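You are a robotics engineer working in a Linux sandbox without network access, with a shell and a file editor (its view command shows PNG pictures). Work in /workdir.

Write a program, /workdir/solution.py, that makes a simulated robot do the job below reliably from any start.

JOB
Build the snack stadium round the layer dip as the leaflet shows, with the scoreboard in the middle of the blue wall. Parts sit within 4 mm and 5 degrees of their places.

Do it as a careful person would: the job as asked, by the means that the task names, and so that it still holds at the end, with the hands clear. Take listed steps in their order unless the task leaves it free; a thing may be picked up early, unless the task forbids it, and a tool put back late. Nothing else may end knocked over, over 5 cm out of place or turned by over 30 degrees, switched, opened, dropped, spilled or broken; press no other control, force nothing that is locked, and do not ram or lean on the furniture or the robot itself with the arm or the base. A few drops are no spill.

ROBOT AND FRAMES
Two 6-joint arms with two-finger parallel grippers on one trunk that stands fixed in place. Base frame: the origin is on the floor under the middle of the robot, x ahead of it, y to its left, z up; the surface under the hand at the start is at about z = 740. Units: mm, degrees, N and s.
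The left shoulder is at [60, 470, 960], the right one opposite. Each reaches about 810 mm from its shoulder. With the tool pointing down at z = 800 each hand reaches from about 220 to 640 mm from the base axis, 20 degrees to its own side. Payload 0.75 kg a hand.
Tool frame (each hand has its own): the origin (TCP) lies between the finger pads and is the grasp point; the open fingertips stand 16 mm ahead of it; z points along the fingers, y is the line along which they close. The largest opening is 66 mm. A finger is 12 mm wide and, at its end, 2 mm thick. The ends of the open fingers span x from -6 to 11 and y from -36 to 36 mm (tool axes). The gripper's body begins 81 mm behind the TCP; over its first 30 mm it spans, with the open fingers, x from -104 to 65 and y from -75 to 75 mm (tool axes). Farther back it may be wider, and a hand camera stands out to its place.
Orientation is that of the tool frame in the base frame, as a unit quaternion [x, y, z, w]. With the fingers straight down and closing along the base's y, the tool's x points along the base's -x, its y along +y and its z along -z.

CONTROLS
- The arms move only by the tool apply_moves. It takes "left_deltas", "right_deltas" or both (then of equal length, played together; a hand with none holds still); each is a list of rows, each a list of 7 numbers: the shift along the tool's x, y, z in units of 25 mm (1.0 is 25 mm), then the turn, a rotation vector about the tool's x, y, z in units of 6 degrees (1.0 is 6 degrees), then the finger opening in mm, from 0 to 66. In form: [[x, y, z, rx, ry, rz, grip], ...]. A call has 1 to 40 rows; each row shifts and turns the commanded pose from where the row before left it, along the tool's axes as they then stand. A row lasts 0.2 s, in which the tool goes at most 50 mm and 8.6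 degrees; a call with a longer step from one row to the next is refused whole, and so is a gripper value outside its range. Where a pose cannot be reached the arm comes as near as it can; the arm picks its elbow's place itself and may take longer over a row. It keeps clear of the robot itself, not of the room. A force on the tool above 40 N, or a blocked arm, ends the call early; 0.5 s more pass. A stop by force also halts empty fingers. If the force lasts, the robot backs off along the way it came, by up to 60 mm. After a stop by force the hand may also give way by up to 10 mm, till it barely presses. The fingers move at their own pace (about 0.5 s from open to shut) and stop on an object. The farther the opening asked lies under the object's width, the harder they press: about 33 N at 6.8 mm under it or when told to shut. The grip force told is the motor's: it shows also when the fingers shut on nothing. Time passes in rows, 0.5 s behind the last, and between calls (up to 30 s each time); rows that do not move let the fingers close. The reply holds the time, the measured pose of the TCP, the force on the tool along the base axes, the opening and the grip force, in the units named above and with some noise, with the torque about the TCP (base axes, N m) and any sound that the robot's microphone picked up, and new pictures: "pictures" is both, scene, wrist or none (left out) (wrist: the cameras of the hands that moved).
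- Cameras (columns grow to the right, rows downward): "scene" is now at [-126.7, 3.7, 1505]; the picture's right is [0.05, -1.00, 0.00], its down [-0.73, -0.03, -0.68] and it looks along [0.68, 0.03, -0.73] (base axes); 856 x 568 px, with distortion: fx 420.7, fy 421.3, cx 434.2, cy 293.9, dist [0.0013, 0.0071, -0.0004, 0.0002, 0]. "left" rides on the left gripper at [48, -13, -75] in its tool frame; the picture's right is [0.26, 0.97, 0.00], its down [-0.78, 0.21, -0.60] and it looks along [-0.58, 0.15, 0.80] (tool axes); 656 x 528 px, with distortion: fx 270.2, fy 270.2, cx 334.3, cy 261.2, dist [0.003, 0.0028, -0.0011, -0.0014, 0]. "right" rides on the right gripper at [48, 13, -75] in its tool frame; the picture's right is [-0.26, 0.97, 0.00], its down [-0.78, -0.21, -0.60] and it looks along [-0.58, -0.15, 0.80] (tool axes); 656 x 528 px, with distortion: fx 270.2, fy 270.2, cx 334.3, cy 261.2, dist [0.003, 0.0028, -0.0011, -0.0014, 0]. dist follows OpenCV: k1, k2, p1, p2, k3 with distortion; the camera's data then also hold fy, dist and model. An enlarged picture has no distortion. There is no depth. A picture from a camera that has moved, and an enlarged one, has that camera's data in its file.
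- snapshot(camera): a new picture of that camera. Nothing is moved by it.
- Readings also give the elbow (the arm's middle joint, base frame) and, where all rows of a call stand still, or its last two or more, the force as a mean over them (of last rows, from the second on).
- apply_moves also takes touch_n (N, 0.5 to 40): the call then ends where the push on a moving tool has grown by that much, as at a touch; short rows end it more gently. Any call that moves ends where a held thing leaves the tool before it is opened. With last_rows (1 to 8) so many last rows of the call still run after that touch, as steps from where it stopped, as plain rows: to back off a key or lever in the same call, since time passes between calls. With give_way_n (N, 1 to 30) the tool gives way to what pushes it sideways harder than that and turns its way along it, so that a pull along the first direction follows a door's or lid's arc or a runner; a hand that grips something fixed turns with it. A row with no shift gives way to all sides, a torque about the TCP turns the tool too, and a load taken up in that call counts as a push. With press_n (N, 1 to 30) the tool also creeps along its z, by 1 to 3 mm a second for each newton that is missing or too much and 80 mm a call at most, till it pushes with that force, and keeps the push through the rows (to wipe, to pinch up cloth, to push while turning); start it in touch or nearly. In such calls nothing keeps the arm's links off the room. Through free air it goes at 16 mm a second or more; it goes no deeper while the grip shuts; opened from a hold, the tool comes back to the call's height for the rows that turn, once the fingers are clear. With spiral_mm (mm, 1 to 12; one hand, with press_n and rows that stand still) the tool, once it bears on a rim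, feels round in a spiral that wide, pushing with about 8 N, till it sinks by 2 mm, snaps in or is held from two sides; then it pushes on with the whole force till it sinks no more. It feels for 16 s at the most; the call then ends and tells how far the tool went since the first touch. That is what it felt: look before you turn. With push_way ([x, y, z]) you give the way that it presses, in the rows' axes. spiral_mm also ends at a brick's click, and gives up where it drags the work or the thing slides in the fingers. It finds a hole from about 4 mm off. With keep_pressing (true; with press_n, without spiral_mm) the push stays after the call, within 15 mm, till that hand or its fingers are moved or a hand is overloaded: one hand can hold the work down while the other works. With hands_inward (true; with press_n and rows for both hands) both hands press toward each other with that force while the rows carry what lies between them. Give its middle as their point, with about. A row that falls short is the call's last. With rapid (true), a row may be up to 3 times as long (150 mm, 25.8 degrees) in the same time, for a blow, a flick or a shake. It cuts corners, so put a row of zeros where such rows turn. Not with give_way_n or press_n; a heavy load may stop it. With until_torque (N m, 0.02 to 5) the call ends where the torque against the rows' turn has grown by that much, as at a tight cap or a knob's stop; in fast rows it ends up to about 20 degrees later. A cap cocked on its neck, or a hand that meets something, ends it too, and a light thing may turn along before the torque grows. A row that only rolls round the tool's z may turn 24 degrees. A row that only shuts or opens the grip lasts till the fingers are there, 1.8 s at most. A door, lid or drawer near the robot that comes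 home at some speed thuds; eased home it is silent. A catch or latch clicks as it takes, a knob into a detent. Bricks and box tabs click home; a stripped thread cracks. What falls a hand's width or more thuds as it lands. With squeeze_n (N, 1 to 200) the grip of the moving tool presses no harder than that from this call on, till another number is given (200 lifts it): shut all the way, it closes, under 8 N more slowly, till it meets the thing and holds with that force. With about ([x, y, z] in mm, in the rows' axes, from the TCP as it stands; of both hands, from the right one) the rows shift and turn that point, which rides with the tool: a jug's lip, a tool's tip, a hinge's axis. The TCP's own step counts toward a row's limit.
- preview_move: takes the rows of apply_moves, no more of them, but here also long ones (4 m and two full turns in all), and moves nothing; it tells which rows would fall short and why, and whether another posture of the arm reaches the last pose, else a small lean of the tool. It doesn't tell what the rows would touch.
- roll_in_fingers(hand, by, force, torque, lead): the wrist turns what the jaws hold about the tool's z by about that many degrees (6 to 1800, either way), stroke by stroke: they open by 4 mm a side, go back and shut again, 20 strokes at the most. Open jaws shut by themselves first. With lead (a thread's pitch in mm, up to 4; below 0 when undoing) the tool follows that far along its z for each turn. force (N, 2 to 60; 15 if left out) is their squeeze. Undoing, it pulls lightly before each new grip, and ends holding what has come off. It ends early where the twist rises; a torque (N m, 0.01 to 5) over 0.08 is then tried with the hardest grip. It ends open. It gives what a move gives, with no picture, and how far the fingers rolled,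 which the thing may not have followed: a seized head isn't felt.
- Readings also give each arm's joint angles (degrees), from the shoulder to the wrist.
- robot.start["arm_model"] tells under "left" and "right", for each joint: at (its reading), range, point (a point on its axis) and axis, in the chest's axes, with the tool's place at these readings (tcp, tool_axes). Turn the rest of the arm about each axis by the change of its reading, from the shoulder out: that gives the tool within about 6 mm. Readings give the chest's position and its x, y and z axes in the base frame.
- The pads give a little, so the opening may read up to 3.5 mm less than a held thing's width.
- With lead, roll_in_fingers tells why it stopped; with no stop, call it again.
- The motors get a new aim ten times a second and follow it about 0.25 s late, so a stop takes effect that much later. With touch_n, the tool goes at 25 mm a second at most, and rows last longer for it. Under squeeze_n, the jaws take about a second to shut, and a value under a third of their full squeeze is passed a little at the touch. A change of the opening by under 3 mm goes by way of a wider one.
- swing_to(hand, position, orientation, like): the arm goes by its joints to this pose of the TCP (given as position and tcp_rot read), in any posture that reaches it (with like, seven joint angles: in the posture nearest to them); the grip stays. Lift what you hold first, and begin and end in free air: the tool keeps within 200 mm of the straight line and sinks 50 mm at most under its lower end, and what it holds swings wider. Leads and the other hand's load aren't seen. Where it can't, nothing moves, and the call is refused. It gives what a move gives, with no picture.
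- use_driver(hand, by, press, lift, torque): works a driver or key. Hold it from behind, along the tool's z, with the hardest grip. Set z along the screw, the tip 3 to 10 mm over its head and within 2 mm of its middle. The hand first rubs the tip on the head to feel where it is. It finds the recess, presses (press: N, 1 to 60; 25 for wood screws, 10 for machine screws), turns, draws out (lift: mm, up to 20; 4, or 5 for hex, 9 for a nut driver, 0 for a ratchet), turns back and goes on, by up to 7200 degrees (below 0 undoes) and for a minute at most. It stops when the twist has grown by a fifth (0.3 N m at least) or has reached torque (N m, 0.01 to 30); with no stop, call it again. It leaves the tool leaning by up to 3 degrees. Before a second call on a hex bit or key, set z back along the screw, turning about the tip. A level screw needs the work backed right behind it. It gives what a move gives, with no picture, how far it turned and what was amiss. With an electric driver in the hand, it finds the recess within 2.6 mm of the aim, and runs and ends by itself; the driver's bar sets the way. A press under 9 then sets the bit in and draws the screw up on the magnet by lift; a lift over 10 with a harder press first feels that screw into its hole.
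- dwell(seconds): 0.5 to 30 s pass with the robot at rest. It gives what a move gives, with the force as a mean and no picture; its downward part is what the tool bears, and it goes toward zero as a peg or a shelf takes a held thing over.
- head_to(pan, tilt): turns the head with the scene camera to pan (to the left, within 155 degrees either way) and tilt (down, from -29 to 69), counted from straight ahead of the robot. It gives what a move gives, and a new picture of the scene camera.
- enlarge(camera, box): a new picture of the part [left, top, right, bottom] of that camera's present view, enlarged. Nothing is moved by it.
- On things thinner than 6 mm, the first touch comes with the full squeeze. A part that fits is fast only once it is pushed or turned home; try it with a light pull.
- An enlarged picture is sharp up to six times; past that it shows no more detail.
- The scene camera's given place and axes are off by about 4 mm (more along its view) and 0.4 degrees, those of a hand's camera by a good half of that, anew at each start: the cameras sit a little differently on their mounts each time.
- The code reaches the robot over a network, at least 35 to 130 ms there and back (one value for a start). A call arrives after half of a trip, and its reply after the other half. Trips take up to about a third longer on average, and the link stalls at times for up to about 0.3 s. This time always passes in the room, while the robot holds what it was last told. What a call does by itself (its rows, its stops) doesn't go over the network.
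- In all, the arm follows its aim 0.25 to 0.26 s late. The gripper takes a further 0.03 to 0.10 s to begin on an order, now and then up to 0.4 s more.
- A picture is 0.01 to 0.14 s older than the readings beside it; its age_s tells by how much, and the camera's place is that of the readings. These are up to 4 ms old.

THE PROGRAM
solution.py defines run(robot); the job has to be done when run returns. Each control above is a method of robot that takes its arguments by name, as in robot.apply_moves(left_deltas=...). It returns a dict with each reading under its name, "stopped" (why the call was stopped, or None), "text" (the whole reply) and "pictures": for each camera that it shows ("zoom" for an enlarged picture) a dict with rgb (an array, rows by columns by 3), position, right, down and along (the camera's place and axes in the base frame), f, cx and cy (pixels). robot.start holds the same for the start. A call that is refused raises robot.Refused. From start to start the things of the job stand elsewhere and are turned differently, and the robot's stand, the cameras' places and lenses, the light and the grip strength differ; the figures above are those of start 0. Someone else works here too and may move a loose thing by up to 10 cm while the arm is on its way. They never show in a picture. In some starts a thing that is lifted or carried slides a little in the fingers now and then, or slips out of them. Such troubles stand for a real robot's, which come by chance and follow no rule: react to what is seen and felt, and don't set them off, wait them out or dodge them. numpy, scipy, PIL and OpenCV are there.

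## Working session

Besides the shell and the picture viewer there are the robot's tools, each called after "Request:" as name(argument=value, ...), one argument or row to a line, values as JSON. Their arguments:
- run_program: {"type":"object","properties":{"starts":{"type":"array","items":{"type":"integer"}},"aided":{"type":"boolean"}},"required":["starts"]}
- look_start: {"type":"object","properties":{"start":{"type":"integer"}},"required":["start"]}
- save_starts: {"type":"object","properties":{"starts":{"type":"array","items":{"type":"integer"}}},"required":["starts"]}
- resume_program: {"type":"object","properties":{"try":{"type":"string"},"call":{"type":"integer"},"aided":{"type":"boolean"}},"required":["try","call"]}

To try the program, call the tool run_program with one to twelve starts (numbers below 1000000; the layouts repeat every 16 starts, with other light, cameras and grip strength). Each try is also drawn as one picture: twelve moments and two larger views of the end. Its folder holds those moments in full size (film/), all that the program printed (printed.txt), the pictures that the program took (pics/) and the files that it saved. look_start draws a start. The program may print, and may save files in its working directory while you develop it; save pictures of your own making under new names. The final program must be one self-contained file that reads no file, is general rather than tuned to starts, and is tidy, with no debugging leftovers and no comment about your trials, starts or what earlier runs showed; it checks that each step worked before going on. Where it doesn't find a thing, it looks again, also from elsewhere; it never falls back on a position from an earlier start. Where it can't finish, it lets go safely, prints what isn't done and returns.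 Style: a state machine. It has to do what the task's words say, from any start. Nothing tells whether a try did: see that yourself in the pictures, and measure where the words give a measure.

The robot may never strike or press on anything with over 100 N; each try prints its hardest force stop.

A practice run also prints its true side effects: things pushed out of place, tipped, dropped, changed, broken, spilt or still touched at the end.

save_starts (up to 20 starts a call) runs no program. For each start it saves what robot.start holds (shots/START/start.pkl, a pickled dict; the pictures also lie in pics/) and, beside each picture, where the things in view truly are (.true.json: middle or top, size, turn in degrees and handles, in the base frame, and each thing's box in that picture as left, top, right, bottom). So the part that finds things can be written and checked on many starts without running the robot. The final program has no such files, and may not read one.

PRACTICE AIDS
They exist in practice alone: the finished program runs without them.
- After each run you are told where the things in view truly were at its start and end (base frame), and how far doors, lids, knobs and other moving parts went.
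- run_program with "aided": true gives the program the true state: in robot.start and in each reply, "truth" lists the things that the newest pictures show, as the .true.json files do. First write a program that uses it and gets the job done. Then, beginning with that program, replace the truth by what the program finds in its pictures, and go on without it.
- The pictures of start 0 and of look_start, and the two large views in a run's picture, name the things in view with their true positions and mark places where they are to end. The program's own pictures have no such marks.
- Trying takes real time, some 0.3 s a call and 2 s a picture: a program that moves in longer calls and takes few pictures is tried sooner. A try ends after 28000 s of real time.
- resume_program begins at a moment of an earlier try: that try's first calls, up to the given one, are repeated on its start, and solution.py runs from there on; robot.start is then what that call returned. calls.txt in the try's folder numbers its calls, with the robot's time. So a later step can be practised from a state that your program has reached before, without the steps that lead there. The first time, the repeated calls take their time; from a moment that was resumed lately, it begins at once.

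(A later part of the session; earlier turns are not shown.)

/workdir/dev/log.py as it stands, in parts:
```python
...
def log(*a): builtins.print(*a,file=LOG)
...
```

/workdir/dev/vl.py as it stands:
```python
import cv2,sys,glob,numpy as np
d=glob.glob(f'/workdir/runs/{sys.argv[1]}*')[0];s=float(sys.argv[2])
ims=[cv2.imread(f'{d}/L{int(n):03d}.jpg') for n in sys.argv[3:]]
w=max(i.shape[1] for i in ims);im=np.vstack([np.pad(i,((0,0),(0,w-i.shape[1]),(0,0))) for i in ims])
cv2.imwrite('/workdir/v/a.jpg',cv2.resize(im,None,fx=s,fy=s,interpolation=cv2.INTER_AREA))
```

Request:
run_program(
  starts=[6,7,5,2,9],
)

```text
start 6: the program ran to its end; ended at 1057 s after 724 calls; force stops 0; side effects: none; picture: runs/020_start6/film.png
truly, at the start (base frame, mm): stadium base middle [445.0, 32.0, 750.0], turned -88.0 degrees; layer dip dish middle [348.0, -341.0, 770.0], turned 84.0 degrees; red snack tray middle [464.0, -325.0, 761.0], turned -91.0 degrees; blue snack tray middle [532.0, -323.0, 761.0], turned -91.0 degrees; white snack tray middle [616.0, -225.0, 761.0], turned -90.0 degrees; black snack tray middle [612.0, -374.0, 761.0], turned -87.0 degrees; red stadium wall middle [522.0, 508.0, 778.0], turned -10.0 degrees; blue stadium wall middle [515.0, 472.0, 778.0], turned -10.0 degrees; white stadium wall middle [509.0, 437.0, 778.0], turned -10.0 degrees; white stadium wall middle [502.0, 402.0, 778.0], turned -10.0 degrees; corner post middle [310.0, 347.0, 782.0], turned 79.0 degrees; corner post middle [352.0, 408.0, 782.0], turned 27.0 degrees; corner post middle [674.0, 131.0, 782.0], turned 6.0 degrees; corner post middle [384.0, 599.0, 782.0], turned -148.0 degrees; goal post middle [386.0, 291.0, 808.0], turned -92.0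 degrees; orange pennant middle [551.0, 262.0, 792.0], turned -92.0 degrees
truly, at the end (base frame, mm): stadium base middle [445.0, 32.0, 750.0], turned -88.0 degrees; layer dip dish middle [348.0, -341.0, 770.0], turned 84.0 degrees; red snack tray middle [464.0, -325.0, 761.0], turned -91.0 degrees; blue snack tray middle [532.0, -323.0, 761.0], turned -91.0 degrees; white snack tray middle [616.0, -225.0, 761.0], turned -90.0 degrees; black snack tray middle [612.0, -374.0, 761.0], turned -87.0 degrees; red stadium wall middle [325.0, 28.0, 793.0], turned -88.0 degrees; blue stadium wall middle [565.0, 35.0, 793.0], turned -88.0 degrees; white stadium wall middle [440.0, 194.0, 793.0], turned 2.0 degrees; white stadium wall middle [449.0, -132.0, 793.0], turned 2.0 degrees; corner post middle [571.0, -127.0, 791.0], turned -178.0 degrees; corner post middle [330.0, -135.0, 791.0], turned -88.0 degrees; corner post middle [560.0, 199.0, 791.0], turned -88.0 degrees; corner post middle [320.0, 191.0, 791.0], turned 91.0 degrees; goal post middle [384.0, 291.0, 808.0], turned -91.0 degrees; orange pennant middle [571.0, -104.0, 854.0], turned 88.0 degrees
[406 L74] GRASP: the fingers do not get round the red wall
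seats 11 calls 724 real 2181

start 7: the program ran to its end; ended at 575 s after 381 calls; force stops 0; side effects: none; picture: runs/020_start7/film.png
truly, at the start (base frame, mm): stadium base middle [430.0, -5.0, 750.0], turned -90.0 degrees; layer dip dish middle [320.0, -306.0, 770.0], turned -89.0 degrees; red snack tray middle [423.0, -359.0, 761.0], turned -90.0 degrees; blue snack tray middle [495.0, -314.0, 761.0], turned -88.0 degrees; white snack tray middle [569.0, -284.0, 761.0], turned -96.0 degrees; black snack tray middle [570.0, -415.0, 761.0], turned -90.0 degrees; red stadium wall middle [436.0, 446.0, 778.0], turned 1.0 degrees; blue stadium wall middle [436.0, 410.0, 778.0], turned 1.0 degrees; white stadium wall middle [437.0, 374.0, 778.0], turned 1.0 degrees; white stadium wall middle [438.0, 338.0, 778.0], turned 1.0 degrees; corner post middle [286.0, 269.0, 782.0], turned -94.0 degrees; corner post middle [415.0, 535.0, 782.0], turned 174.0 degrees; corner post middle [728.0, 247.0, 782.0], turned -171.0 degrees; corner post middle [563.0, 291.0, 782.0], turned -97.0 degrees; goal post middle [386.0, 210.0, 808.0], turned -82.0 degrees; orange pennant middle [554.0, 211.0, 792.0], turned -82.0 degrees
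truly, at the end (base frame, mm): stadium base middle [431.0, -5.0, 750.0], turned -90.0 degrees; layer dip dish middle [320.0, -306.0, 770.0], turned -89.0 degrees; red snack tray middle [423.0, -359.0, 761.0], turned -90.0 degrees; blue snack tray middle [495.0, -314.0, 761.0], turned -88.0 degrees; white snack tray middle [569.0, -284.0, 761.0], turned -96.0 degrees; black snack tray middle [570.0, -415.0, 761.0], turned -90.0 degrees; red stadium wall middle [436.0, 446.0, 778.0], turned 1.0 degrees; blue stadium wall middle [551.0, -7.0, 793.0], turned 90.0 degrees; white stadium wall middle [437.0, 374.0, 778.0], turned 1.0 degrees; white stadium wall middle [438.0, 338.0, 778.0], turned 1.0 degrees; corner post middle [286.0, 269.0, 782.0], turned -94.0 degrees; corner post middle [551.0, 157.0, 791.0], turned -1.0 degrees; corner post middle [551.0, -168.0, 791.0], turned -90.0 degrees; corner post middle [563.0, 291.0, 782.0], turned -97.0 degrees; goal post middle [389.0, 210.0, 808.0], turned -82.0 degrees; orange pennant middle [552.0, -146.0, 854.0], turned 87.0 degrees
[381 L73] The stadium is built.
seats 6 calls 381 real 1225

start 5: the program ran to its end; ended at 643 s after 419 calls; force stops 0; side effects: stadium goal0 is still touched; picture: runs/020_start5/film.png
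truly, at the start (base frame, mm): stadium base middle [480.0, -55.0, 750.0], turned -90.0 degrees; layer dip dish middle [357.0, -399.0, 770.0], turned -75.0 degrees; red snack tray middle [458.0, -375.0, 761.0], turned -90.0 degrees; blue snack tray middle [525.0, -398.0, 761.0], turned -89.0 degrees; white snack tray middle [604.0, -325.0, 761.0], turned -87.0 degrees; black snack tray middle [616.0, -455.0, 761.0], turned -100.0 degrees; red stadium wall middle [443.0, 391.0, 778.0], turned -8.0 degrees; blue stadium wall middle [438.0, 356.0, 778.0], turned -8.0 degrees; white stadium wall middle [433.0, 320.0, 778.0], turned -8.0 degrees; white stadium wall middle [428.0, 284.0, 778.0], turned -8.0 degrees; corner post middle [397.0, 460.0, 782.0], turned -115.0 degrees; corner post middle [561.0, 503.0, 782.0], turned -91.0 degrees; corner post middle [301.0, 36.0, 782.0], turned -65.0 degrees; corner post middle [622.0, 190.0, 782.0], turned 39.0 degrees; goal post middle [320.0, 177.0, 808.0], turned -86.0 degrees; orange pennant middle [487.0, 165.0, 792.0], turned -86.0 degrees
truly, at the end (base frame, mm): stadium base middle [480.0, -55.0, 750.0], turned -90.0 degrees; layer dip dish middle [479.0, -56.0, 779.0], turned 90.0 degrees; red snack tray middle [458.0, -375.0, 761.0], turned -90.0 degrees; blue snack tray middle [525.0, -398.0, 761.0], turned -89.0 degrees; white snack tray middle [481.0, 71.0, 770.0], turned 0.0 degrees; black snack tray middle [480.0, -182.0, 770.0], turned 0.0 degrees; red stadium wall middle [443.0, 391.0, 778.0], turned -8.0 degrees; blue stadium wall middle [438.0, 356.0, 778.0], turned -8.0 degrees; white stadium wall middle [433.0, 320.0, 778.0], turned -8.0 degrees; white stadium wall middle [428.0, 284.0, 778.0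], turned -8.0 degrees; corner post middle [397.0, 460.0, 782.0], turned -115.0 degrees; corner post middle [301.0, 36.0, 782.0], turned -65.0 degrees; corner post middle [622.0, 190.0, 782.0], turned 39.0 degrees; goal post middle [482.0, 40.0, 823.0], turned -73.0 degrees; orange pennant middle [487.0, 165.0, 792.0], turned -86.0 degrees; goal post middle [415.0, 183.0, 808.0], turned -86.0 degrees
[409 L66] ALIGN: the goal post does not show where it should be
[411 L67] RECOVER: the left arm cannot reach that far
[415 L68] RECOVER: the left arm cannot reach that far
[417 L68] RECOVER: the left arm cannot reach that far
[419 L68] RECOVER: the left arm cannot reach that far
seats 3 calls 419 real 1364

start 2: the program ran to its end; ended at 537 s after 360 calls; force stops 0; side effects: none; picture: runs/020_start2/film.png
truly, at the start (base frame, mm): stadium base middle [484.0, -67.0, 750.0], turned -88.0 degrees; layer dip dish middle [344.0, -410.0, 770.0], turned 90.0 degrees; red snack tray middle [463.0, -395.0, 761.0], turned -95.0 degrees; blue snack tray middle [552.0, -374.0, 761.0], turned -92.0 degrees; white snack tray middle [619.0, -333.0, 761.0], turned -92.0 degrees; black snack tray middle [628.0, -453.0, 761.0], turned -87.0 degrees; red stadium wall middle [495.0, 443.0, 778.0], turned -12.0 degrees; blue stadium wall middle [488.0, 408.0, 778.0], turned -12.0 degrees; white stadium wall middle [481.0, 373.0, 778.0], turned -12.0 degrees; white stadium wall middle [473.0, 338.0, 778.0], turned -12.0 degrees; corner post middle [297.0, 171.0, 782.0], turned -7.0 degrees; corner post middle [658.0, 158.0, 782.0], turned 89.0 degrees; corner post middle [609.0, 262.0, 782.0], turned -139.0 degrees; corner post middle [325.0, 284.0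, 782.0], turned 52.0 degrees; goal post middle [365.0, 198.0, 808.0], turned -91.0 degrees; orange pennant middle [530.0, 172.0, 792.0], turned -91.0 degrees
truly, at the end (base frame, mm): stadium base middle [483.0, -67.0, 750.0], turned -88.0 degrees; layer dip dish middle [344.0, -410.0, 770.0], turned 90.0 degrees; red snack tray middle [463.0, -395.0, 761.0], turned -95.0 degrees; blue snack tray middle [552.0, -374.0, 761.0], turned -92.0 degrees; white snack tray middle [619.0, -333.0, 761.0], turned -92.0 degrees; black snack tray middle [628.0, -453.0, 761.0], turned -87.0 degrees; red stadium wall middle [495.0, 443.0, 778.0], turned -12.0 degrees; blue stadium wall middle [488.0, 408.0, 778.0], turned -12.0 degrees; white stadium wall middle [481.0, 373.0, 778.0], turned -12.0 degrees; white stadium wall middle [473.0, 338.0, 778.0], turned -12.0 degrees; corner post middle [609.0, -226.0, 791.0], turned 2.0 degrees; corner post middle [658.0, 158.0, 782.0], turned 89.0 degrees; corner post middle [609.0, 262.0, 782.0], turned -139.0 degrees; corner post middle [598.0, 100.0, 791.0], turned -178.0 degrees; goal post middle [480.0, 23.0, 812.0], turned -90.0 degrees; orange pennant middle [601.0, 77.0, 854.0], turned -84.0 degrees
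[335 L59] CHOOSE: no pennant can be brought to its place
[342 L60] CHOOSE: no pennant can be brought to its place
[348 L61] CHOOSE: no pennant can be brought to its place
[354 L62] CHOOSE: no pennant can be brought to its place
[360 L63] CHOOSE: no pennant can be brought to its place
seats 5 calls 360 real 1182

start 9: the program ran to its end; ended at 876 s after 576 calls; force stops 0; side effects: none; picture: runs/020_start9/film.png
truly, at the start (base frame, mm): stadium base middle [499.0, -63.0, 750.0], turned -92.0 degrees; layer dip dish middle [357.0, -345.0, 770.0], turned -89.0 degrees; red snack tray middle [461.0, -431.0, 761.0], turned -91.0 degrees; blue snack tray middle [532.0, -390.0, 761.0], turned -88.0 degrees; white snack tray middle [603.0, -333.0, 761.0], turned -90.0 degrees; black snack tray middle [618.0, -451.0, 761.0], turned -88.0 degrees; red stadium wall middle [501.0, 402.0, 778.0], turned -3.0 degrees; blue stadium wall middle [499.0, 366.0, 778.0], turned -3.0 degrees; white stadium wall middle [497.0, 330.0, 778.0], turned -3.0 degrees; white stadium wall middle [496.0, 294.0, 778.0], turned -3.0 degrees; corner post middle [296.0, -32.0, 782.0], turned 88.0 degrees; corner post middle [310.0, 58.0, 782.0], turned 99.0 degrees; corner post middle [527.0, 498.0, 782.0], turned -15.0 degrees; corner post middle [327.0, 270.0, 782.0], turned -80.0 degrees; goal post middle [324.0, 188.0, 808.0], turned -91.0 degrees; orange pennant middle [490.0, 161.0, 792.0], turned -91.0 degrees
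truly, at the end (base frame, mm): stadium base middle [484.0, -70.0, 750.0], turned -92.0 degrees; layer dip dish middle [357.0, -345.0, 770.0], turned -89.0 degrees; red snack tray middle [461.0, -431.0, 761.0], turned -91.0 degrees; blue snack tray middle [532.0, -390.0, 761.0], turned -88.0 degrees; white snack tray middle [603.0, -333.0, 761.0], turned -90.0 degrees; black snack tray middle [618.0, -451.0, 761.0], turned -88.0 degrees; red stadium wall middle [364.0, -65.0, 793.0], turned -92.0 degrees; blue stadium wall middle [603.0, -75.0, 793.0], turned 88.0 degrees; white stadium wall middle [513.0, 106.0, 764.0], turned 21.0 degrees; white stadium wall middle [496.0, 294.0, 778.0], turned -3.0 degrees; corner post middle [598.0, -237.0, 791.0], turned 88.0 degrees; corner post middle [610.0, 89.0, 791.0], turned 88.0 degrees; corner post middle [371.0, 98.0, 791.0], turned -92.0 degrees; corner post middle [358.0, -228.0, 791.0], turned -2.0 degrees; goal post middle [324.0, 188.0, 808.0], turned -91.0 degrees; orange pennant middle [480.0, 165.0, 792.0], turned -115.0 degrees
[566 L107] ALIGN: the left arm cannot reach that far
[570 L108] RECOVER: the left arm cannot reach that far
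[572 L108] RECOVER: the left arm cannot reach that far
[574 L108] RECOVER: the left arm cannot reach that far
[576 L108] RECOVER: the left arm cannot reach that far
seats 6 calls 576 real 1759
```

View /workdir/runs/020_start6/film.png

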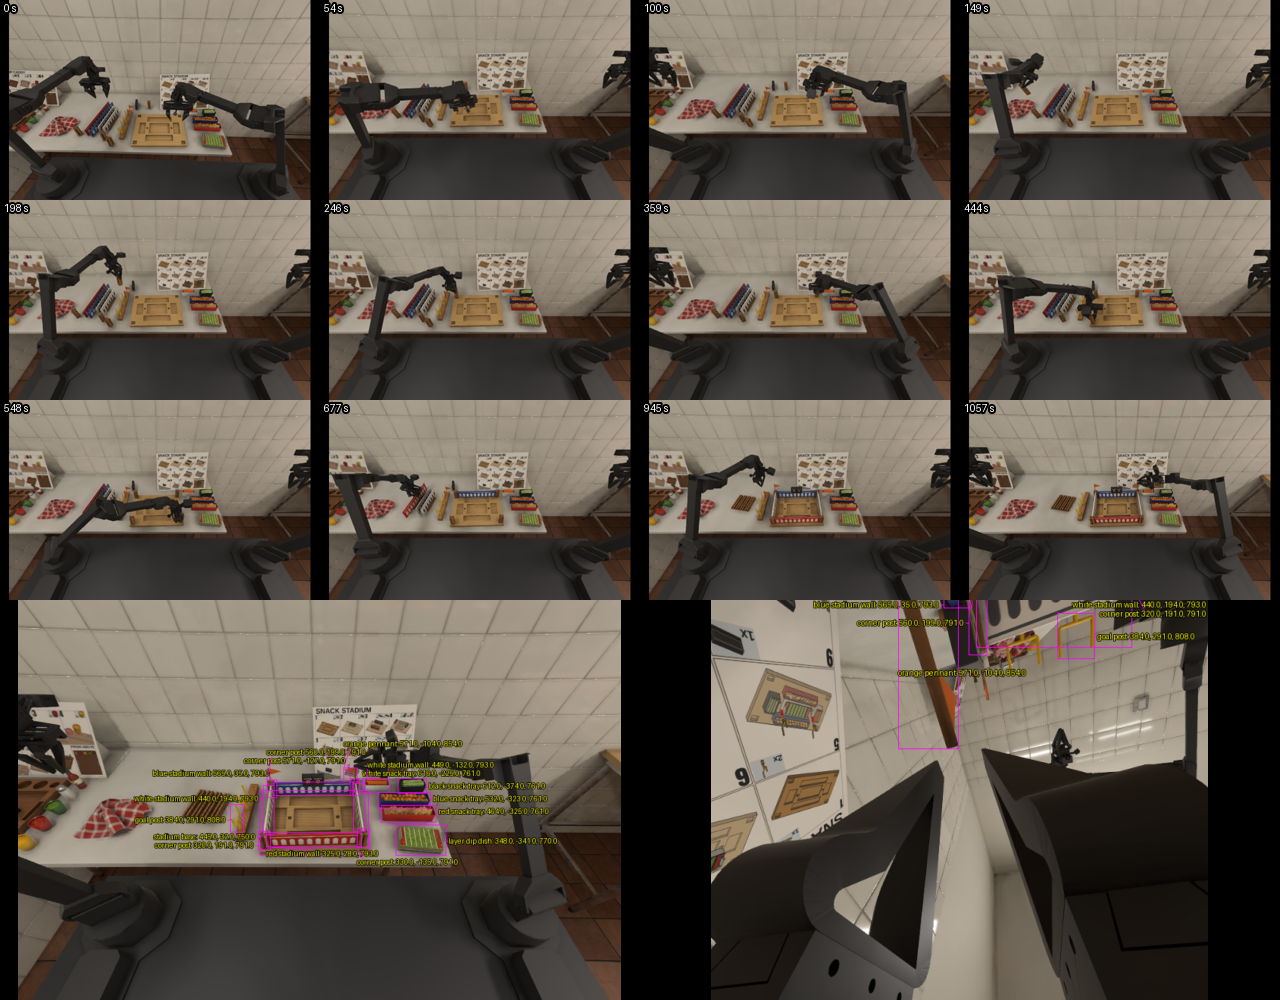

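```bash
cd /workdir; cat > dev/ov.sh <<'EOF'
#!/bin/bash
for d in "$@"; do echo "== $d"; awk '/^ERRAND/{printf "\n%s %s %s: ",$2,$3,$4} /^  (PECK|PUSH|BACK_OFF|RELEASE|MEET|SET_DOWN|DRAG|RECOVER)/{printf "%s%s ",substr($1,1,4),($1=="PECK"?"("last")":"")} /^    L/{last=$NF} / n0 S/{printf "."; last=$NF}' /workdir/runs/$d/log.txt | sed -E 's/\[[^]]*\]//; s/ cpu[0-9]+//'; echo; done
EOF
chmod +x dev/ov.sh; dev/ov.sh 020_start{6,7,5,2,9}
```

```text
== 020_start6

corner post->aside: SET_ 
corner post->far: ....PECK(a0.54) BACK .............PECK(a0.52) PUSH RELE 
corner post->aside: SET_ 
corner post->far: ............PECK(a0.55) PUSH RELE 
corner post->near: ..........PECK(a0.49) PUSH RELE 
corner post->near: ...............PECK(a0.14) PUSH RELE 
blue wall->blue: ......PECK(a0.76) BACK PECK(a0.42) BACK ..PECK(a0.19) PUSH RELE 
red wall->red: RECO 
red wall->red: ..PECK(a0.45) PUSH RELE 
white wall->left: ...PECK(a0.79) PUSH RELE 
white wall->right: MEET ..PECK(a0.32) PUSH RELE 
scoreboard->scoreboard: .PECK(a0.20) PUSH RELE 
pennant->left pennant: PECK(a0.52) PUSH RELE 
pennant->right pennant: MEET ................PECK(a0.58) PUSH RELE 
== 020_start7

scoreboard->aside: SET_ 
corner post->far: ...........PECK(a0.47) PUSH RELE 
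corner post->aside: SET_ 
corner post->far: ...........PECK(a0.50) PUSH RELE 
blue wall->blue: .PECK(a0.44) PUSH RELE 
scoreboard->scoreboard: ..PECK(a0.48) PUSH RELE 
pennant->left pennant: .PECK(a0.33) PUSH RELE 
pennant->right pennant: MEET ...PECK(a0.76) PUSH RELE 
== 020_start5

dip dish[ 357.: ...PECK(a0.44) PUSH RELE 
white tray[ 606.: MEET PECK(a0.55) PUSH RELE 
black tray[ 618.: PECK(a0.36) PUSH RELE 
goal post->left: ...PECK(a0.37) BACK .....................PECK(a0.17) BACK ...PECK(a0.43) BACK ......................PECK(a0.36) BACK ........PECK(a0.32) BACK ..PECK(a0.72) BACK ..............PECK(a0.62) BACK ........................RECO RECO RECO RECO RECO 
== 020_start2

goal post->left: ....PECK(a0.13) BACK ..........PECK(a0.52) PUSH RELE 
goal post->right: MEET ...PECK(a0.56) PUSH RELE 
corner post->far: ..............PECK(a0.59) BACK .......PECK(a0.59) PUSH RELE 
corner post->far: .......PECK(a0.69) PUSH RELE 
pennant->left pennant: .....PECK(a0.67) PUSH RELE RECO RECO RECO RECO RECO 
== 020_start9

base->drag: DRAG 
corner post->far: ...........PECK(a0.46) PUSH RELE 
corner post->far: .PECK(a0.16) PUSH RELE 
corner post->near: ............PECK(a0.59) PUSH RELE 
corner post->aside: SET_ 
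corner post->near: ..PECK(a0.22) PUSH RELE 
blue wall->blue: MEET ...PECK(a0.35) PUSH RELE 
red wall->red: ..PECK(a0.67) PUSH RELE 
white wall->left: ..PECK(a0.34) BACK ............PECK(a0.38) BACK .PECK(a0.50) BACK ...PECK(a0.51) PUSH BACK .PECK(a0.55) PUSH BACK ..........................PECK(a3.04) BACK RECO RECO RECO RECO RECO 
```

```bash
cd /workdir; awk '/ERRAND goal/{f=1} f' runs/020_start5/log.txt | grep -v " n0 S" | cut -c1-330 | head -70
```

```text
ERRAND goal post[322. 172.]->left goal post cpu2 l(0,25,82|h-90 t20 o16z)3.4
  APPROACH call 167 t322 real 738
      r n32 miss [-0.7 -1.   2.8 -0.3 -0.1  0.3] F [9.6, -4.8, 5.5] 
      l n20 miss [ 1.4 -0.2 -0.7 -0.2  0.2  0.1] F [0.8, -1.7, 4.4] 
    L32 x1 0.1s goal post 0.84x247/0.94x44 [ 1.6  0.2 -0.1  0.  -0.1 -0.2] | l[-0.6  0.2  0.7]w22.4c[-0. -0. -0.] 
  GRASP call 172 t338 real 756
      l n4 miss [ 0.5  0.2 -0.5 -0.1  0.1  0. ] F [-0.3, -0.4, 4.7] 
    L33 x1 0.1s goal post 0.84x250/0.92x37 [-0.2  0.   0.  -0.   0.1  0.1] | l[ 0.4 -0.  -0.1]w22.4c[-0. -0. -0.] 
      l n12 miss [-0.5  0.9  0.4  0.4  0.1 -0. ] F [-0.9, 0.7, 4.5] 
  LIFT call 177 t345 real 766
      l n9 miss [ 0.4 -0.1 -0.8  0.2  0.1 -0.2] F [0.9, 0.6, -8.8] 
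    L34 x3 0.3s goal post 0.87x67/0.67x23 [  3.2  -3.2 -11.7   1.5   0.2  -1.8] | l[ 0.  -0.5 -0.1]w2.8c[-0. -0. -0.] 
  ROUTE call 180 t347 real 774
   route l(1,18,73|h-91 t20 o10v)5.7 [481.2  29.1 749. ]
  CARRY call 180 t347 real 774
      l n16 miss [-0.3 -0.6  0.9 -0.4 -0.4 -0. ] F [-14.0, 17.7, -4.5] 
    L35 x1 0.2s goal post 0.87x71/0.95x35 [-0.9  0.8  3.5  0.1 -0.8  1.8] | base 0.99x260/0.99x260 [-0.1 -0.2  0.   0.   0.   0. ] | l[-0.5  0.6 -0.9]w2.8c[-0. -0. -0.] ERR[  0.6  -2.1 140.2  -1.4  -0.   -1.8] 
      l n14 miss [ 2.1  1.3 -1.8  0.3 -0.   0.3] F [-5.3, 7.7, 2.5] 
    L36 x1 0.2s goal post 0.78x70/0.91x33/0.90x69 [-0.4  0.2  2.1 -0.1  0.9 -0. ] | base 0.98x79/0.97x133/0.90x29 [0.2 0.2 0.  0.  0.  0. ] | l[-0.1  0.2  0.8]w2.8c[ 0. -0.  0.]c[ 0. -0.  0.] ERR[ 2.1 -3.2 21.1  0.8 -0.5  0.4] 
  ALIGN call 187 t356 real 794
      l n5 miss [ 0.2 -1.1  1.9 -0.2  0.1 -0.1] F [12.8, -18.1, -4.0] h8.9 a1.36
    L37 x1 0.2s goal post 0.78x68/0.91x21/0.95x69 [-0.1  0.1  0.  -0.1  0.5 -0.3] | base 0.98x84/0.97x127/0.92x29 [ 0.1  0.   0.   0.   0.  -0. ] | l[ 0.5 -0.  -0.1]w2.8c[-0.  -0.  -0.1]c[-0. -0. -0.] ERR[-2.5 -2.1 22.5 -0.3  0.4  0.2] h10.5 a0.37
  PECK call 194 t365 real 812
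      l n2 miss [ 1.6 -1.9  9.1 -0.8 -1.  -0.1] F [1.2, -1.5, 9.2] h3.6 a1.72
    L38 x1 0.2s goal post 0.84x68/0.99x24/0.96x68 [ 0.1  0.9 -0.5 -0.7 -0.1  0.1] | base 0.96x72/0.96x120/0.83x24 [-0.  -0.1  0.   0.   0.   0. ] | l[ 0.1  0.3 -0.1]w2.8c[-0.   0.1 -0. ]c[-0.  0. -0.] ERR[ 0.  -1.2 16.  -0.5 -0.7  0.2] h4.2 a1.63
  BACK_OFF call 198 t366 real 820
      l n2 miss [-1.3 -0.2  0.9 -0.   0.4 -0.1] F [4.1, -3.8, -7.4] h7.9 a2.20
    L39 x1 0.3s goal post 0.85x68/0.95x23/0.96x69 [-0.2  0.3  0.3 -0.3 -0.1 -0.1] | base 0.96x83/0.98x124/0.85x26 [ 0.   0.1  0.   0.   0.  -0. ] | l[-0.2 -0.1 -0.2]w2.8c[-0.1 -0.  -0.1]c[ 0. -0. -0.] ERR[-0.6 -0.3 19.8 -0.4 -0.6  0.4] h7.9 a2.18
  ALIGN call 202 t368 real 828
      l n2 miss [ 0.3 -0.3  1.3 -0.3 -0.2 -0. ] F [-3.7, 3.6, 3.2] h8.6 a3.50
    L40 x1 0.2s goal post 0.83x67/0.91x24/0.97x68 [-0.4  0.8  0.1 -0.5 -0.3  0.4] | base 0.99x76/0.95x127/0.87x23 [-0.  0.  0.  0.  0.  0.] | l[-0.1 -0.1  0.3]w2.8c[-0. -0. -0.]c[-0. -0. -0.] ERR[ 0.1 -0.9 17.  -0.3 -1.3 -0.2] h5.2 a2.14
      l n5 miss [-0.7 -1.4 -0.8 -0.3  0.1  0.1] F [13.4, -18.7, -5.0] h6.2 a2.97
    L41 x1 0.2s goal post 0.87x65/0.00x0/0.97x65 [ 0.1 -0.1 -0.9 -0.  -0.1 -0.2] | base 0.97x91/0.99x120/0.94x23 [-0.  -0.2  0.   0.   0.  -0. ] | l[ 0.2 -0.8  0.3]w2.8c[-0.   0.  -0.1]c[-0.  0. -0.] ERR[-1.5 -0.6 19.3 -0.7  0.5  0.2] h7.4 a1.25
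    L42 x1 0.3s goal post 0.87x65/0.00x0/0.95x65 [-0.1 -0.  -0.1  0.  -0.1  0.5] | base 0.99x96/0.99x133/1.00x30 [0.  0.1 0.  0.  0.  0. ] | l[-0.   0.2 -0.1]w2.8c[-0.1 -0.  -0.1]c[-0. -0. -0.] ERR[-2.6 -2.3 24.3 -0.9  0.5 -0.2] h12.5 a0.91
      l n2 miss [ 0.  -0.5  1.3 -0.5 -0.2  0.1] F [1.4, -2.0, 4.1] h8.7 a1.51
  PECK call 235 t422 real 919
      l n2 miss [ 0.9 -4.   9.7 -0.9 -1.  -0.2] F [-1.0, -0.6, 13.2] h4.3 a3.97
    L43 x1 0.3s goal post 0.82x60/0.99x23/0.93x60 [-1.1  3.4 -0.4 -2.4 -0.7  0.5] | base 0.95x84/0.99x120/0.74x24 [ 0.1 -0.1  0.   0.   0.  -0. ] | l[0.1 1.1 0. ]w2.8c[0.  0.5 0.2]c[ 0. -0.  0.] ERR[-0.2 -1.7 16.6 -1.4 -1.7  0.4] h5.0 a1.66
  BACK_OFF call 239 t423 real 927
      l n2 miss [-0.9  0.1 -1.9  0.1  0.6 -0.2] F [12.2, -15.3, -4.0] h5.4 a1.20
    L44 x1 0.3s goal post 0.93x61/0.71x5/0.97x61 [-0.6  0.7  0.4 -0.5 -0.4  0.3] | base 0.97x97/0.97x129/0.88x24 [-0.   0.1  0.   0.   0.   0. ] | l[-0.4 -0.7  0.1]w2.6c[ 0.  -0.  -0.1]c[ 0. -0.  0.] ERR[-0.5 -1.3 17.5 -1.4 -2.4  0.2] h5.8 a1.47
  ALIGN call 243 t425 real 935
      l n7 miss [ 0.7 -1.4 -0.1 -0.2  0.   0.2] F [12.6, -17.7, -3.8] h7.0 a2.34
    L45 x1 0.2s goal post 0.91x59/0.03x0/0.93x59 [ 0.  -0.2 -0.6  0.1 -0.2 -0. ] | base 0.99x108/0.98x132/0.99x23 [ 0.1 -0.   0.   0.   0.  -0. ] | l[ 0.4 -0.5  0.3]w2.6c[-0.  0. -0.]c[-0.  0. -0.] ERR[-2.5 -1.7 21.6 -0.7  0.4 -0.4] h9.7 a0.43
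  PECK call 250 t434 real 955
      l n2 miss [ 1.5 -2.7 11.  -1.  -0.8 -0.3] F [-4.0, 4.6, 10.8] h5.4 a1.82
    L46 x1 0.2s goal post 0.92x60/0.06x0/0.96x60 [-0.2  1.   0.1 -0.6  0.   0.2] | base 0.97x103/0.99x130/0.94x21 [-0. -0.  0.  0.  0.  0.] | l[-0.3 -0.1 -0.2]w2.6c[-0. -0. -0.]c[-0. -0. -0.] ERR[-1.3 -0.9 17.1 -0.6 -0.5 -0.5] h5.2 a0.29
  BACK_OFF call 254 t436 real 963
      l n2 miss [-1.1  1.2  0.3 -0.   0.2  0.2] F [10.1, -14.4, -5.3] h7.4 a2.15
    L47 x1 0.4s goal post 0.93x60/0.03x0/0.96x60 [-0.2 -0.3 -0.2  0.1 -0.2  0. ] | base 0.95x106/0.99x129/0.95x23 [-0.  0.  0.  0.  0. -0.] | l[ 0.1 -0.1 -0.2]w2.6c[-0.  -0.  -0.1]c[-0. -0. -0.] ERR[-0.6 -0.4 19.8 -0.9 -0.2 -0.3] h7.9 a1.75
  ALIGN call 258 t438 real 971
      l n2 miss [-1.1  0.4 -1.5  0.   0.3  0.1] F [1.1, -2.3, 4.1] h5.7 a0.79
    L48 x1 0.4s goal post 0.92x57/0.02x0/0.95x57 [-1.6 -1.6  0.1  1.1 -0.9 -0.3] | base 0.98x95/0.98x129/0.99x21 [ 0. -0.  0.  0.  0.  0.] | l[-0.   0.3  0.3]w2.5c[-0.  0. -0.]c[-0.  0. -0.] ERR[-1.7 -2.  17.1 -1.3  1.1  0.3] h5.3 a1.89
    L49 x1 0.2s goal post 0.87x56/0.00x0/0.97x56 [-2.  -2.3 -0.3  1.7 -1.4 -0.6] | base 0.99x98/0.99x125/0.99x21 [ 0. -0.  0.  0.  0. -0.] | l[ 0.1 -0.1 -0.1]w2.4c[ 0.1  0.1 -0. ]c[-0. -0. -0.] ERR[-2.9 -2.3 17.2 -2.3  2.5  0.2] h5.7 a3.60
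      l n6 miss [ 0.8 -1.  -1.7 -0.1  0.1  0.2] F [-12.6, 15.0, 0.3] h5.3 a2.18
    L50 x1 0.4s goal post 0.85x56/0.86x14/0.93x56 [-1.2 -0.1  1.1  0.1 -0.9 -0.4] | base 0.98x79/0.97x137/0.97x21 [-0.  0.  0.  0.  0.  0.] | l[-0.3  0.2 -0.1]w2.3c[0.  0.1 0. ]c[ 0. -0.  0.] ERR[ 0.1 -2.2 16.  -1.   0.3  0.5] h4.1 a2.07
      l n2 miss [-0.4  0.2  1.6  0.   0.1  0.1] F [12.6, -16.0, -2.7] h8.8 a1.70
  PECK call 292 t494 real 1079
      l n2 miss [ 1.  -1.6  9.1 -0.6 -0.7 -0.2] F [-4.1, 4.6, 8.1] h3.4 a0.41
    L51 x1 0.3s goal post 0.81x54/0.89x11/0.95x56 [-0.8 -0.5 -0.4  0.4 -0.3  0. ] | base 0.98x81/0.98x131/0.92x21 [ 0. -0.  0.  0.  0. -0.] | l[ 0.1 -0.2  0. ]w2.3c[-0.   0.   0.1]c[-0.  0. -0.] ERR[-0.2 -1.6 16.  -1.2  0.6 -0.1] h4.2 a1.22
  BACK_OFF call 296 t495 real 1087
      l n2 miss [-0.1 -0.2  2.2 -0.1  0.  -0. ] F [-0.1, 0.1, -7.1] h9.6 a0.43
    L52 x1 0.4s goal post 0.82x56/0.89x11/0.96x56 [-0.3  0.1  0.5 -0.2 -0.9  0.1] | base 0.96x92/0.97x136/0.88x26 [ 0.  0.  0.  0.  0. -0.] | l[ 0.1 -0.  -0.2]w2.3c[-0.   0.  -0.2]c[-0.  0. -0.] ERR[-0.9 -2.8 21.2 -2.3  0.6 -0.1] h9.5 a3.24
  ALIGN call 300 t497 real 1093
      l n5 miss [-0.8  1.3 -1.4  0.2  0.1 -0.1] F [-12.1, 15.5, 0.4] h5.6 a1.58
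    L53 x1 0.2s goal post 0.82x53/0.83x25/0.93x55 [-0.   0.   0.1  0.   0.6 -0.2] | base 0.97x82/0.98x136/0.95x22 [-0.1  0.   0.   0.   0.   0. ] | l[-0.2  0.2  0.2]w2.3c[-0.   0.   0.1]c[-0.  0. -0.] ERR[-1.7 -1.5 17.7  0.4  0.6  0.3] h5.9 a0.88
    L54 x1 0.4s goal post 0.82x54/0.85x25/0.93x56 [-0.2 -0.   0.2 -0.  -0.5  0. ] | base 0.96x80/0.97x135/0.93x21 [0. 0. 0. 0. 0. 0.] | l[ 0.1  0.  -0.2]w2.3c[-0.  -0.1 -0. ]c[-0.  0. -0.] ERR[-1.8 -1.1 16.6 -0.   0.6  0.2] h4.7 a0.32
  PECK call 315 t518 real 1132
      l n2 miss [ 1.4 -1.9  8.8 -0.8 -0.6 -0.1] F [-4.0, 4.2, 9.2] h3.1 a0.72
    L55 x1 0.2s goal post 0.80x55/0.85x23/0.94x55 [-0.2  0.4  0.1 -0.3 -0.2  0.1] | base 0.98x79/0.98x134/0.91x20 [ 0. -0.  0.  0.  0.  0.] | l[-0.1  0.   0.2]w2.3c[0.1 0.1 0.1]c[-0.  0. -0.] ERR[-1.7 -1.2 15.3 -0.2  0.2  0.1] h3.4 a0.71
```

```bash
cd /workdir; python3 dev/vl.py 020_start5 0.75 33 34 38 46
```

```text
(no output)
```

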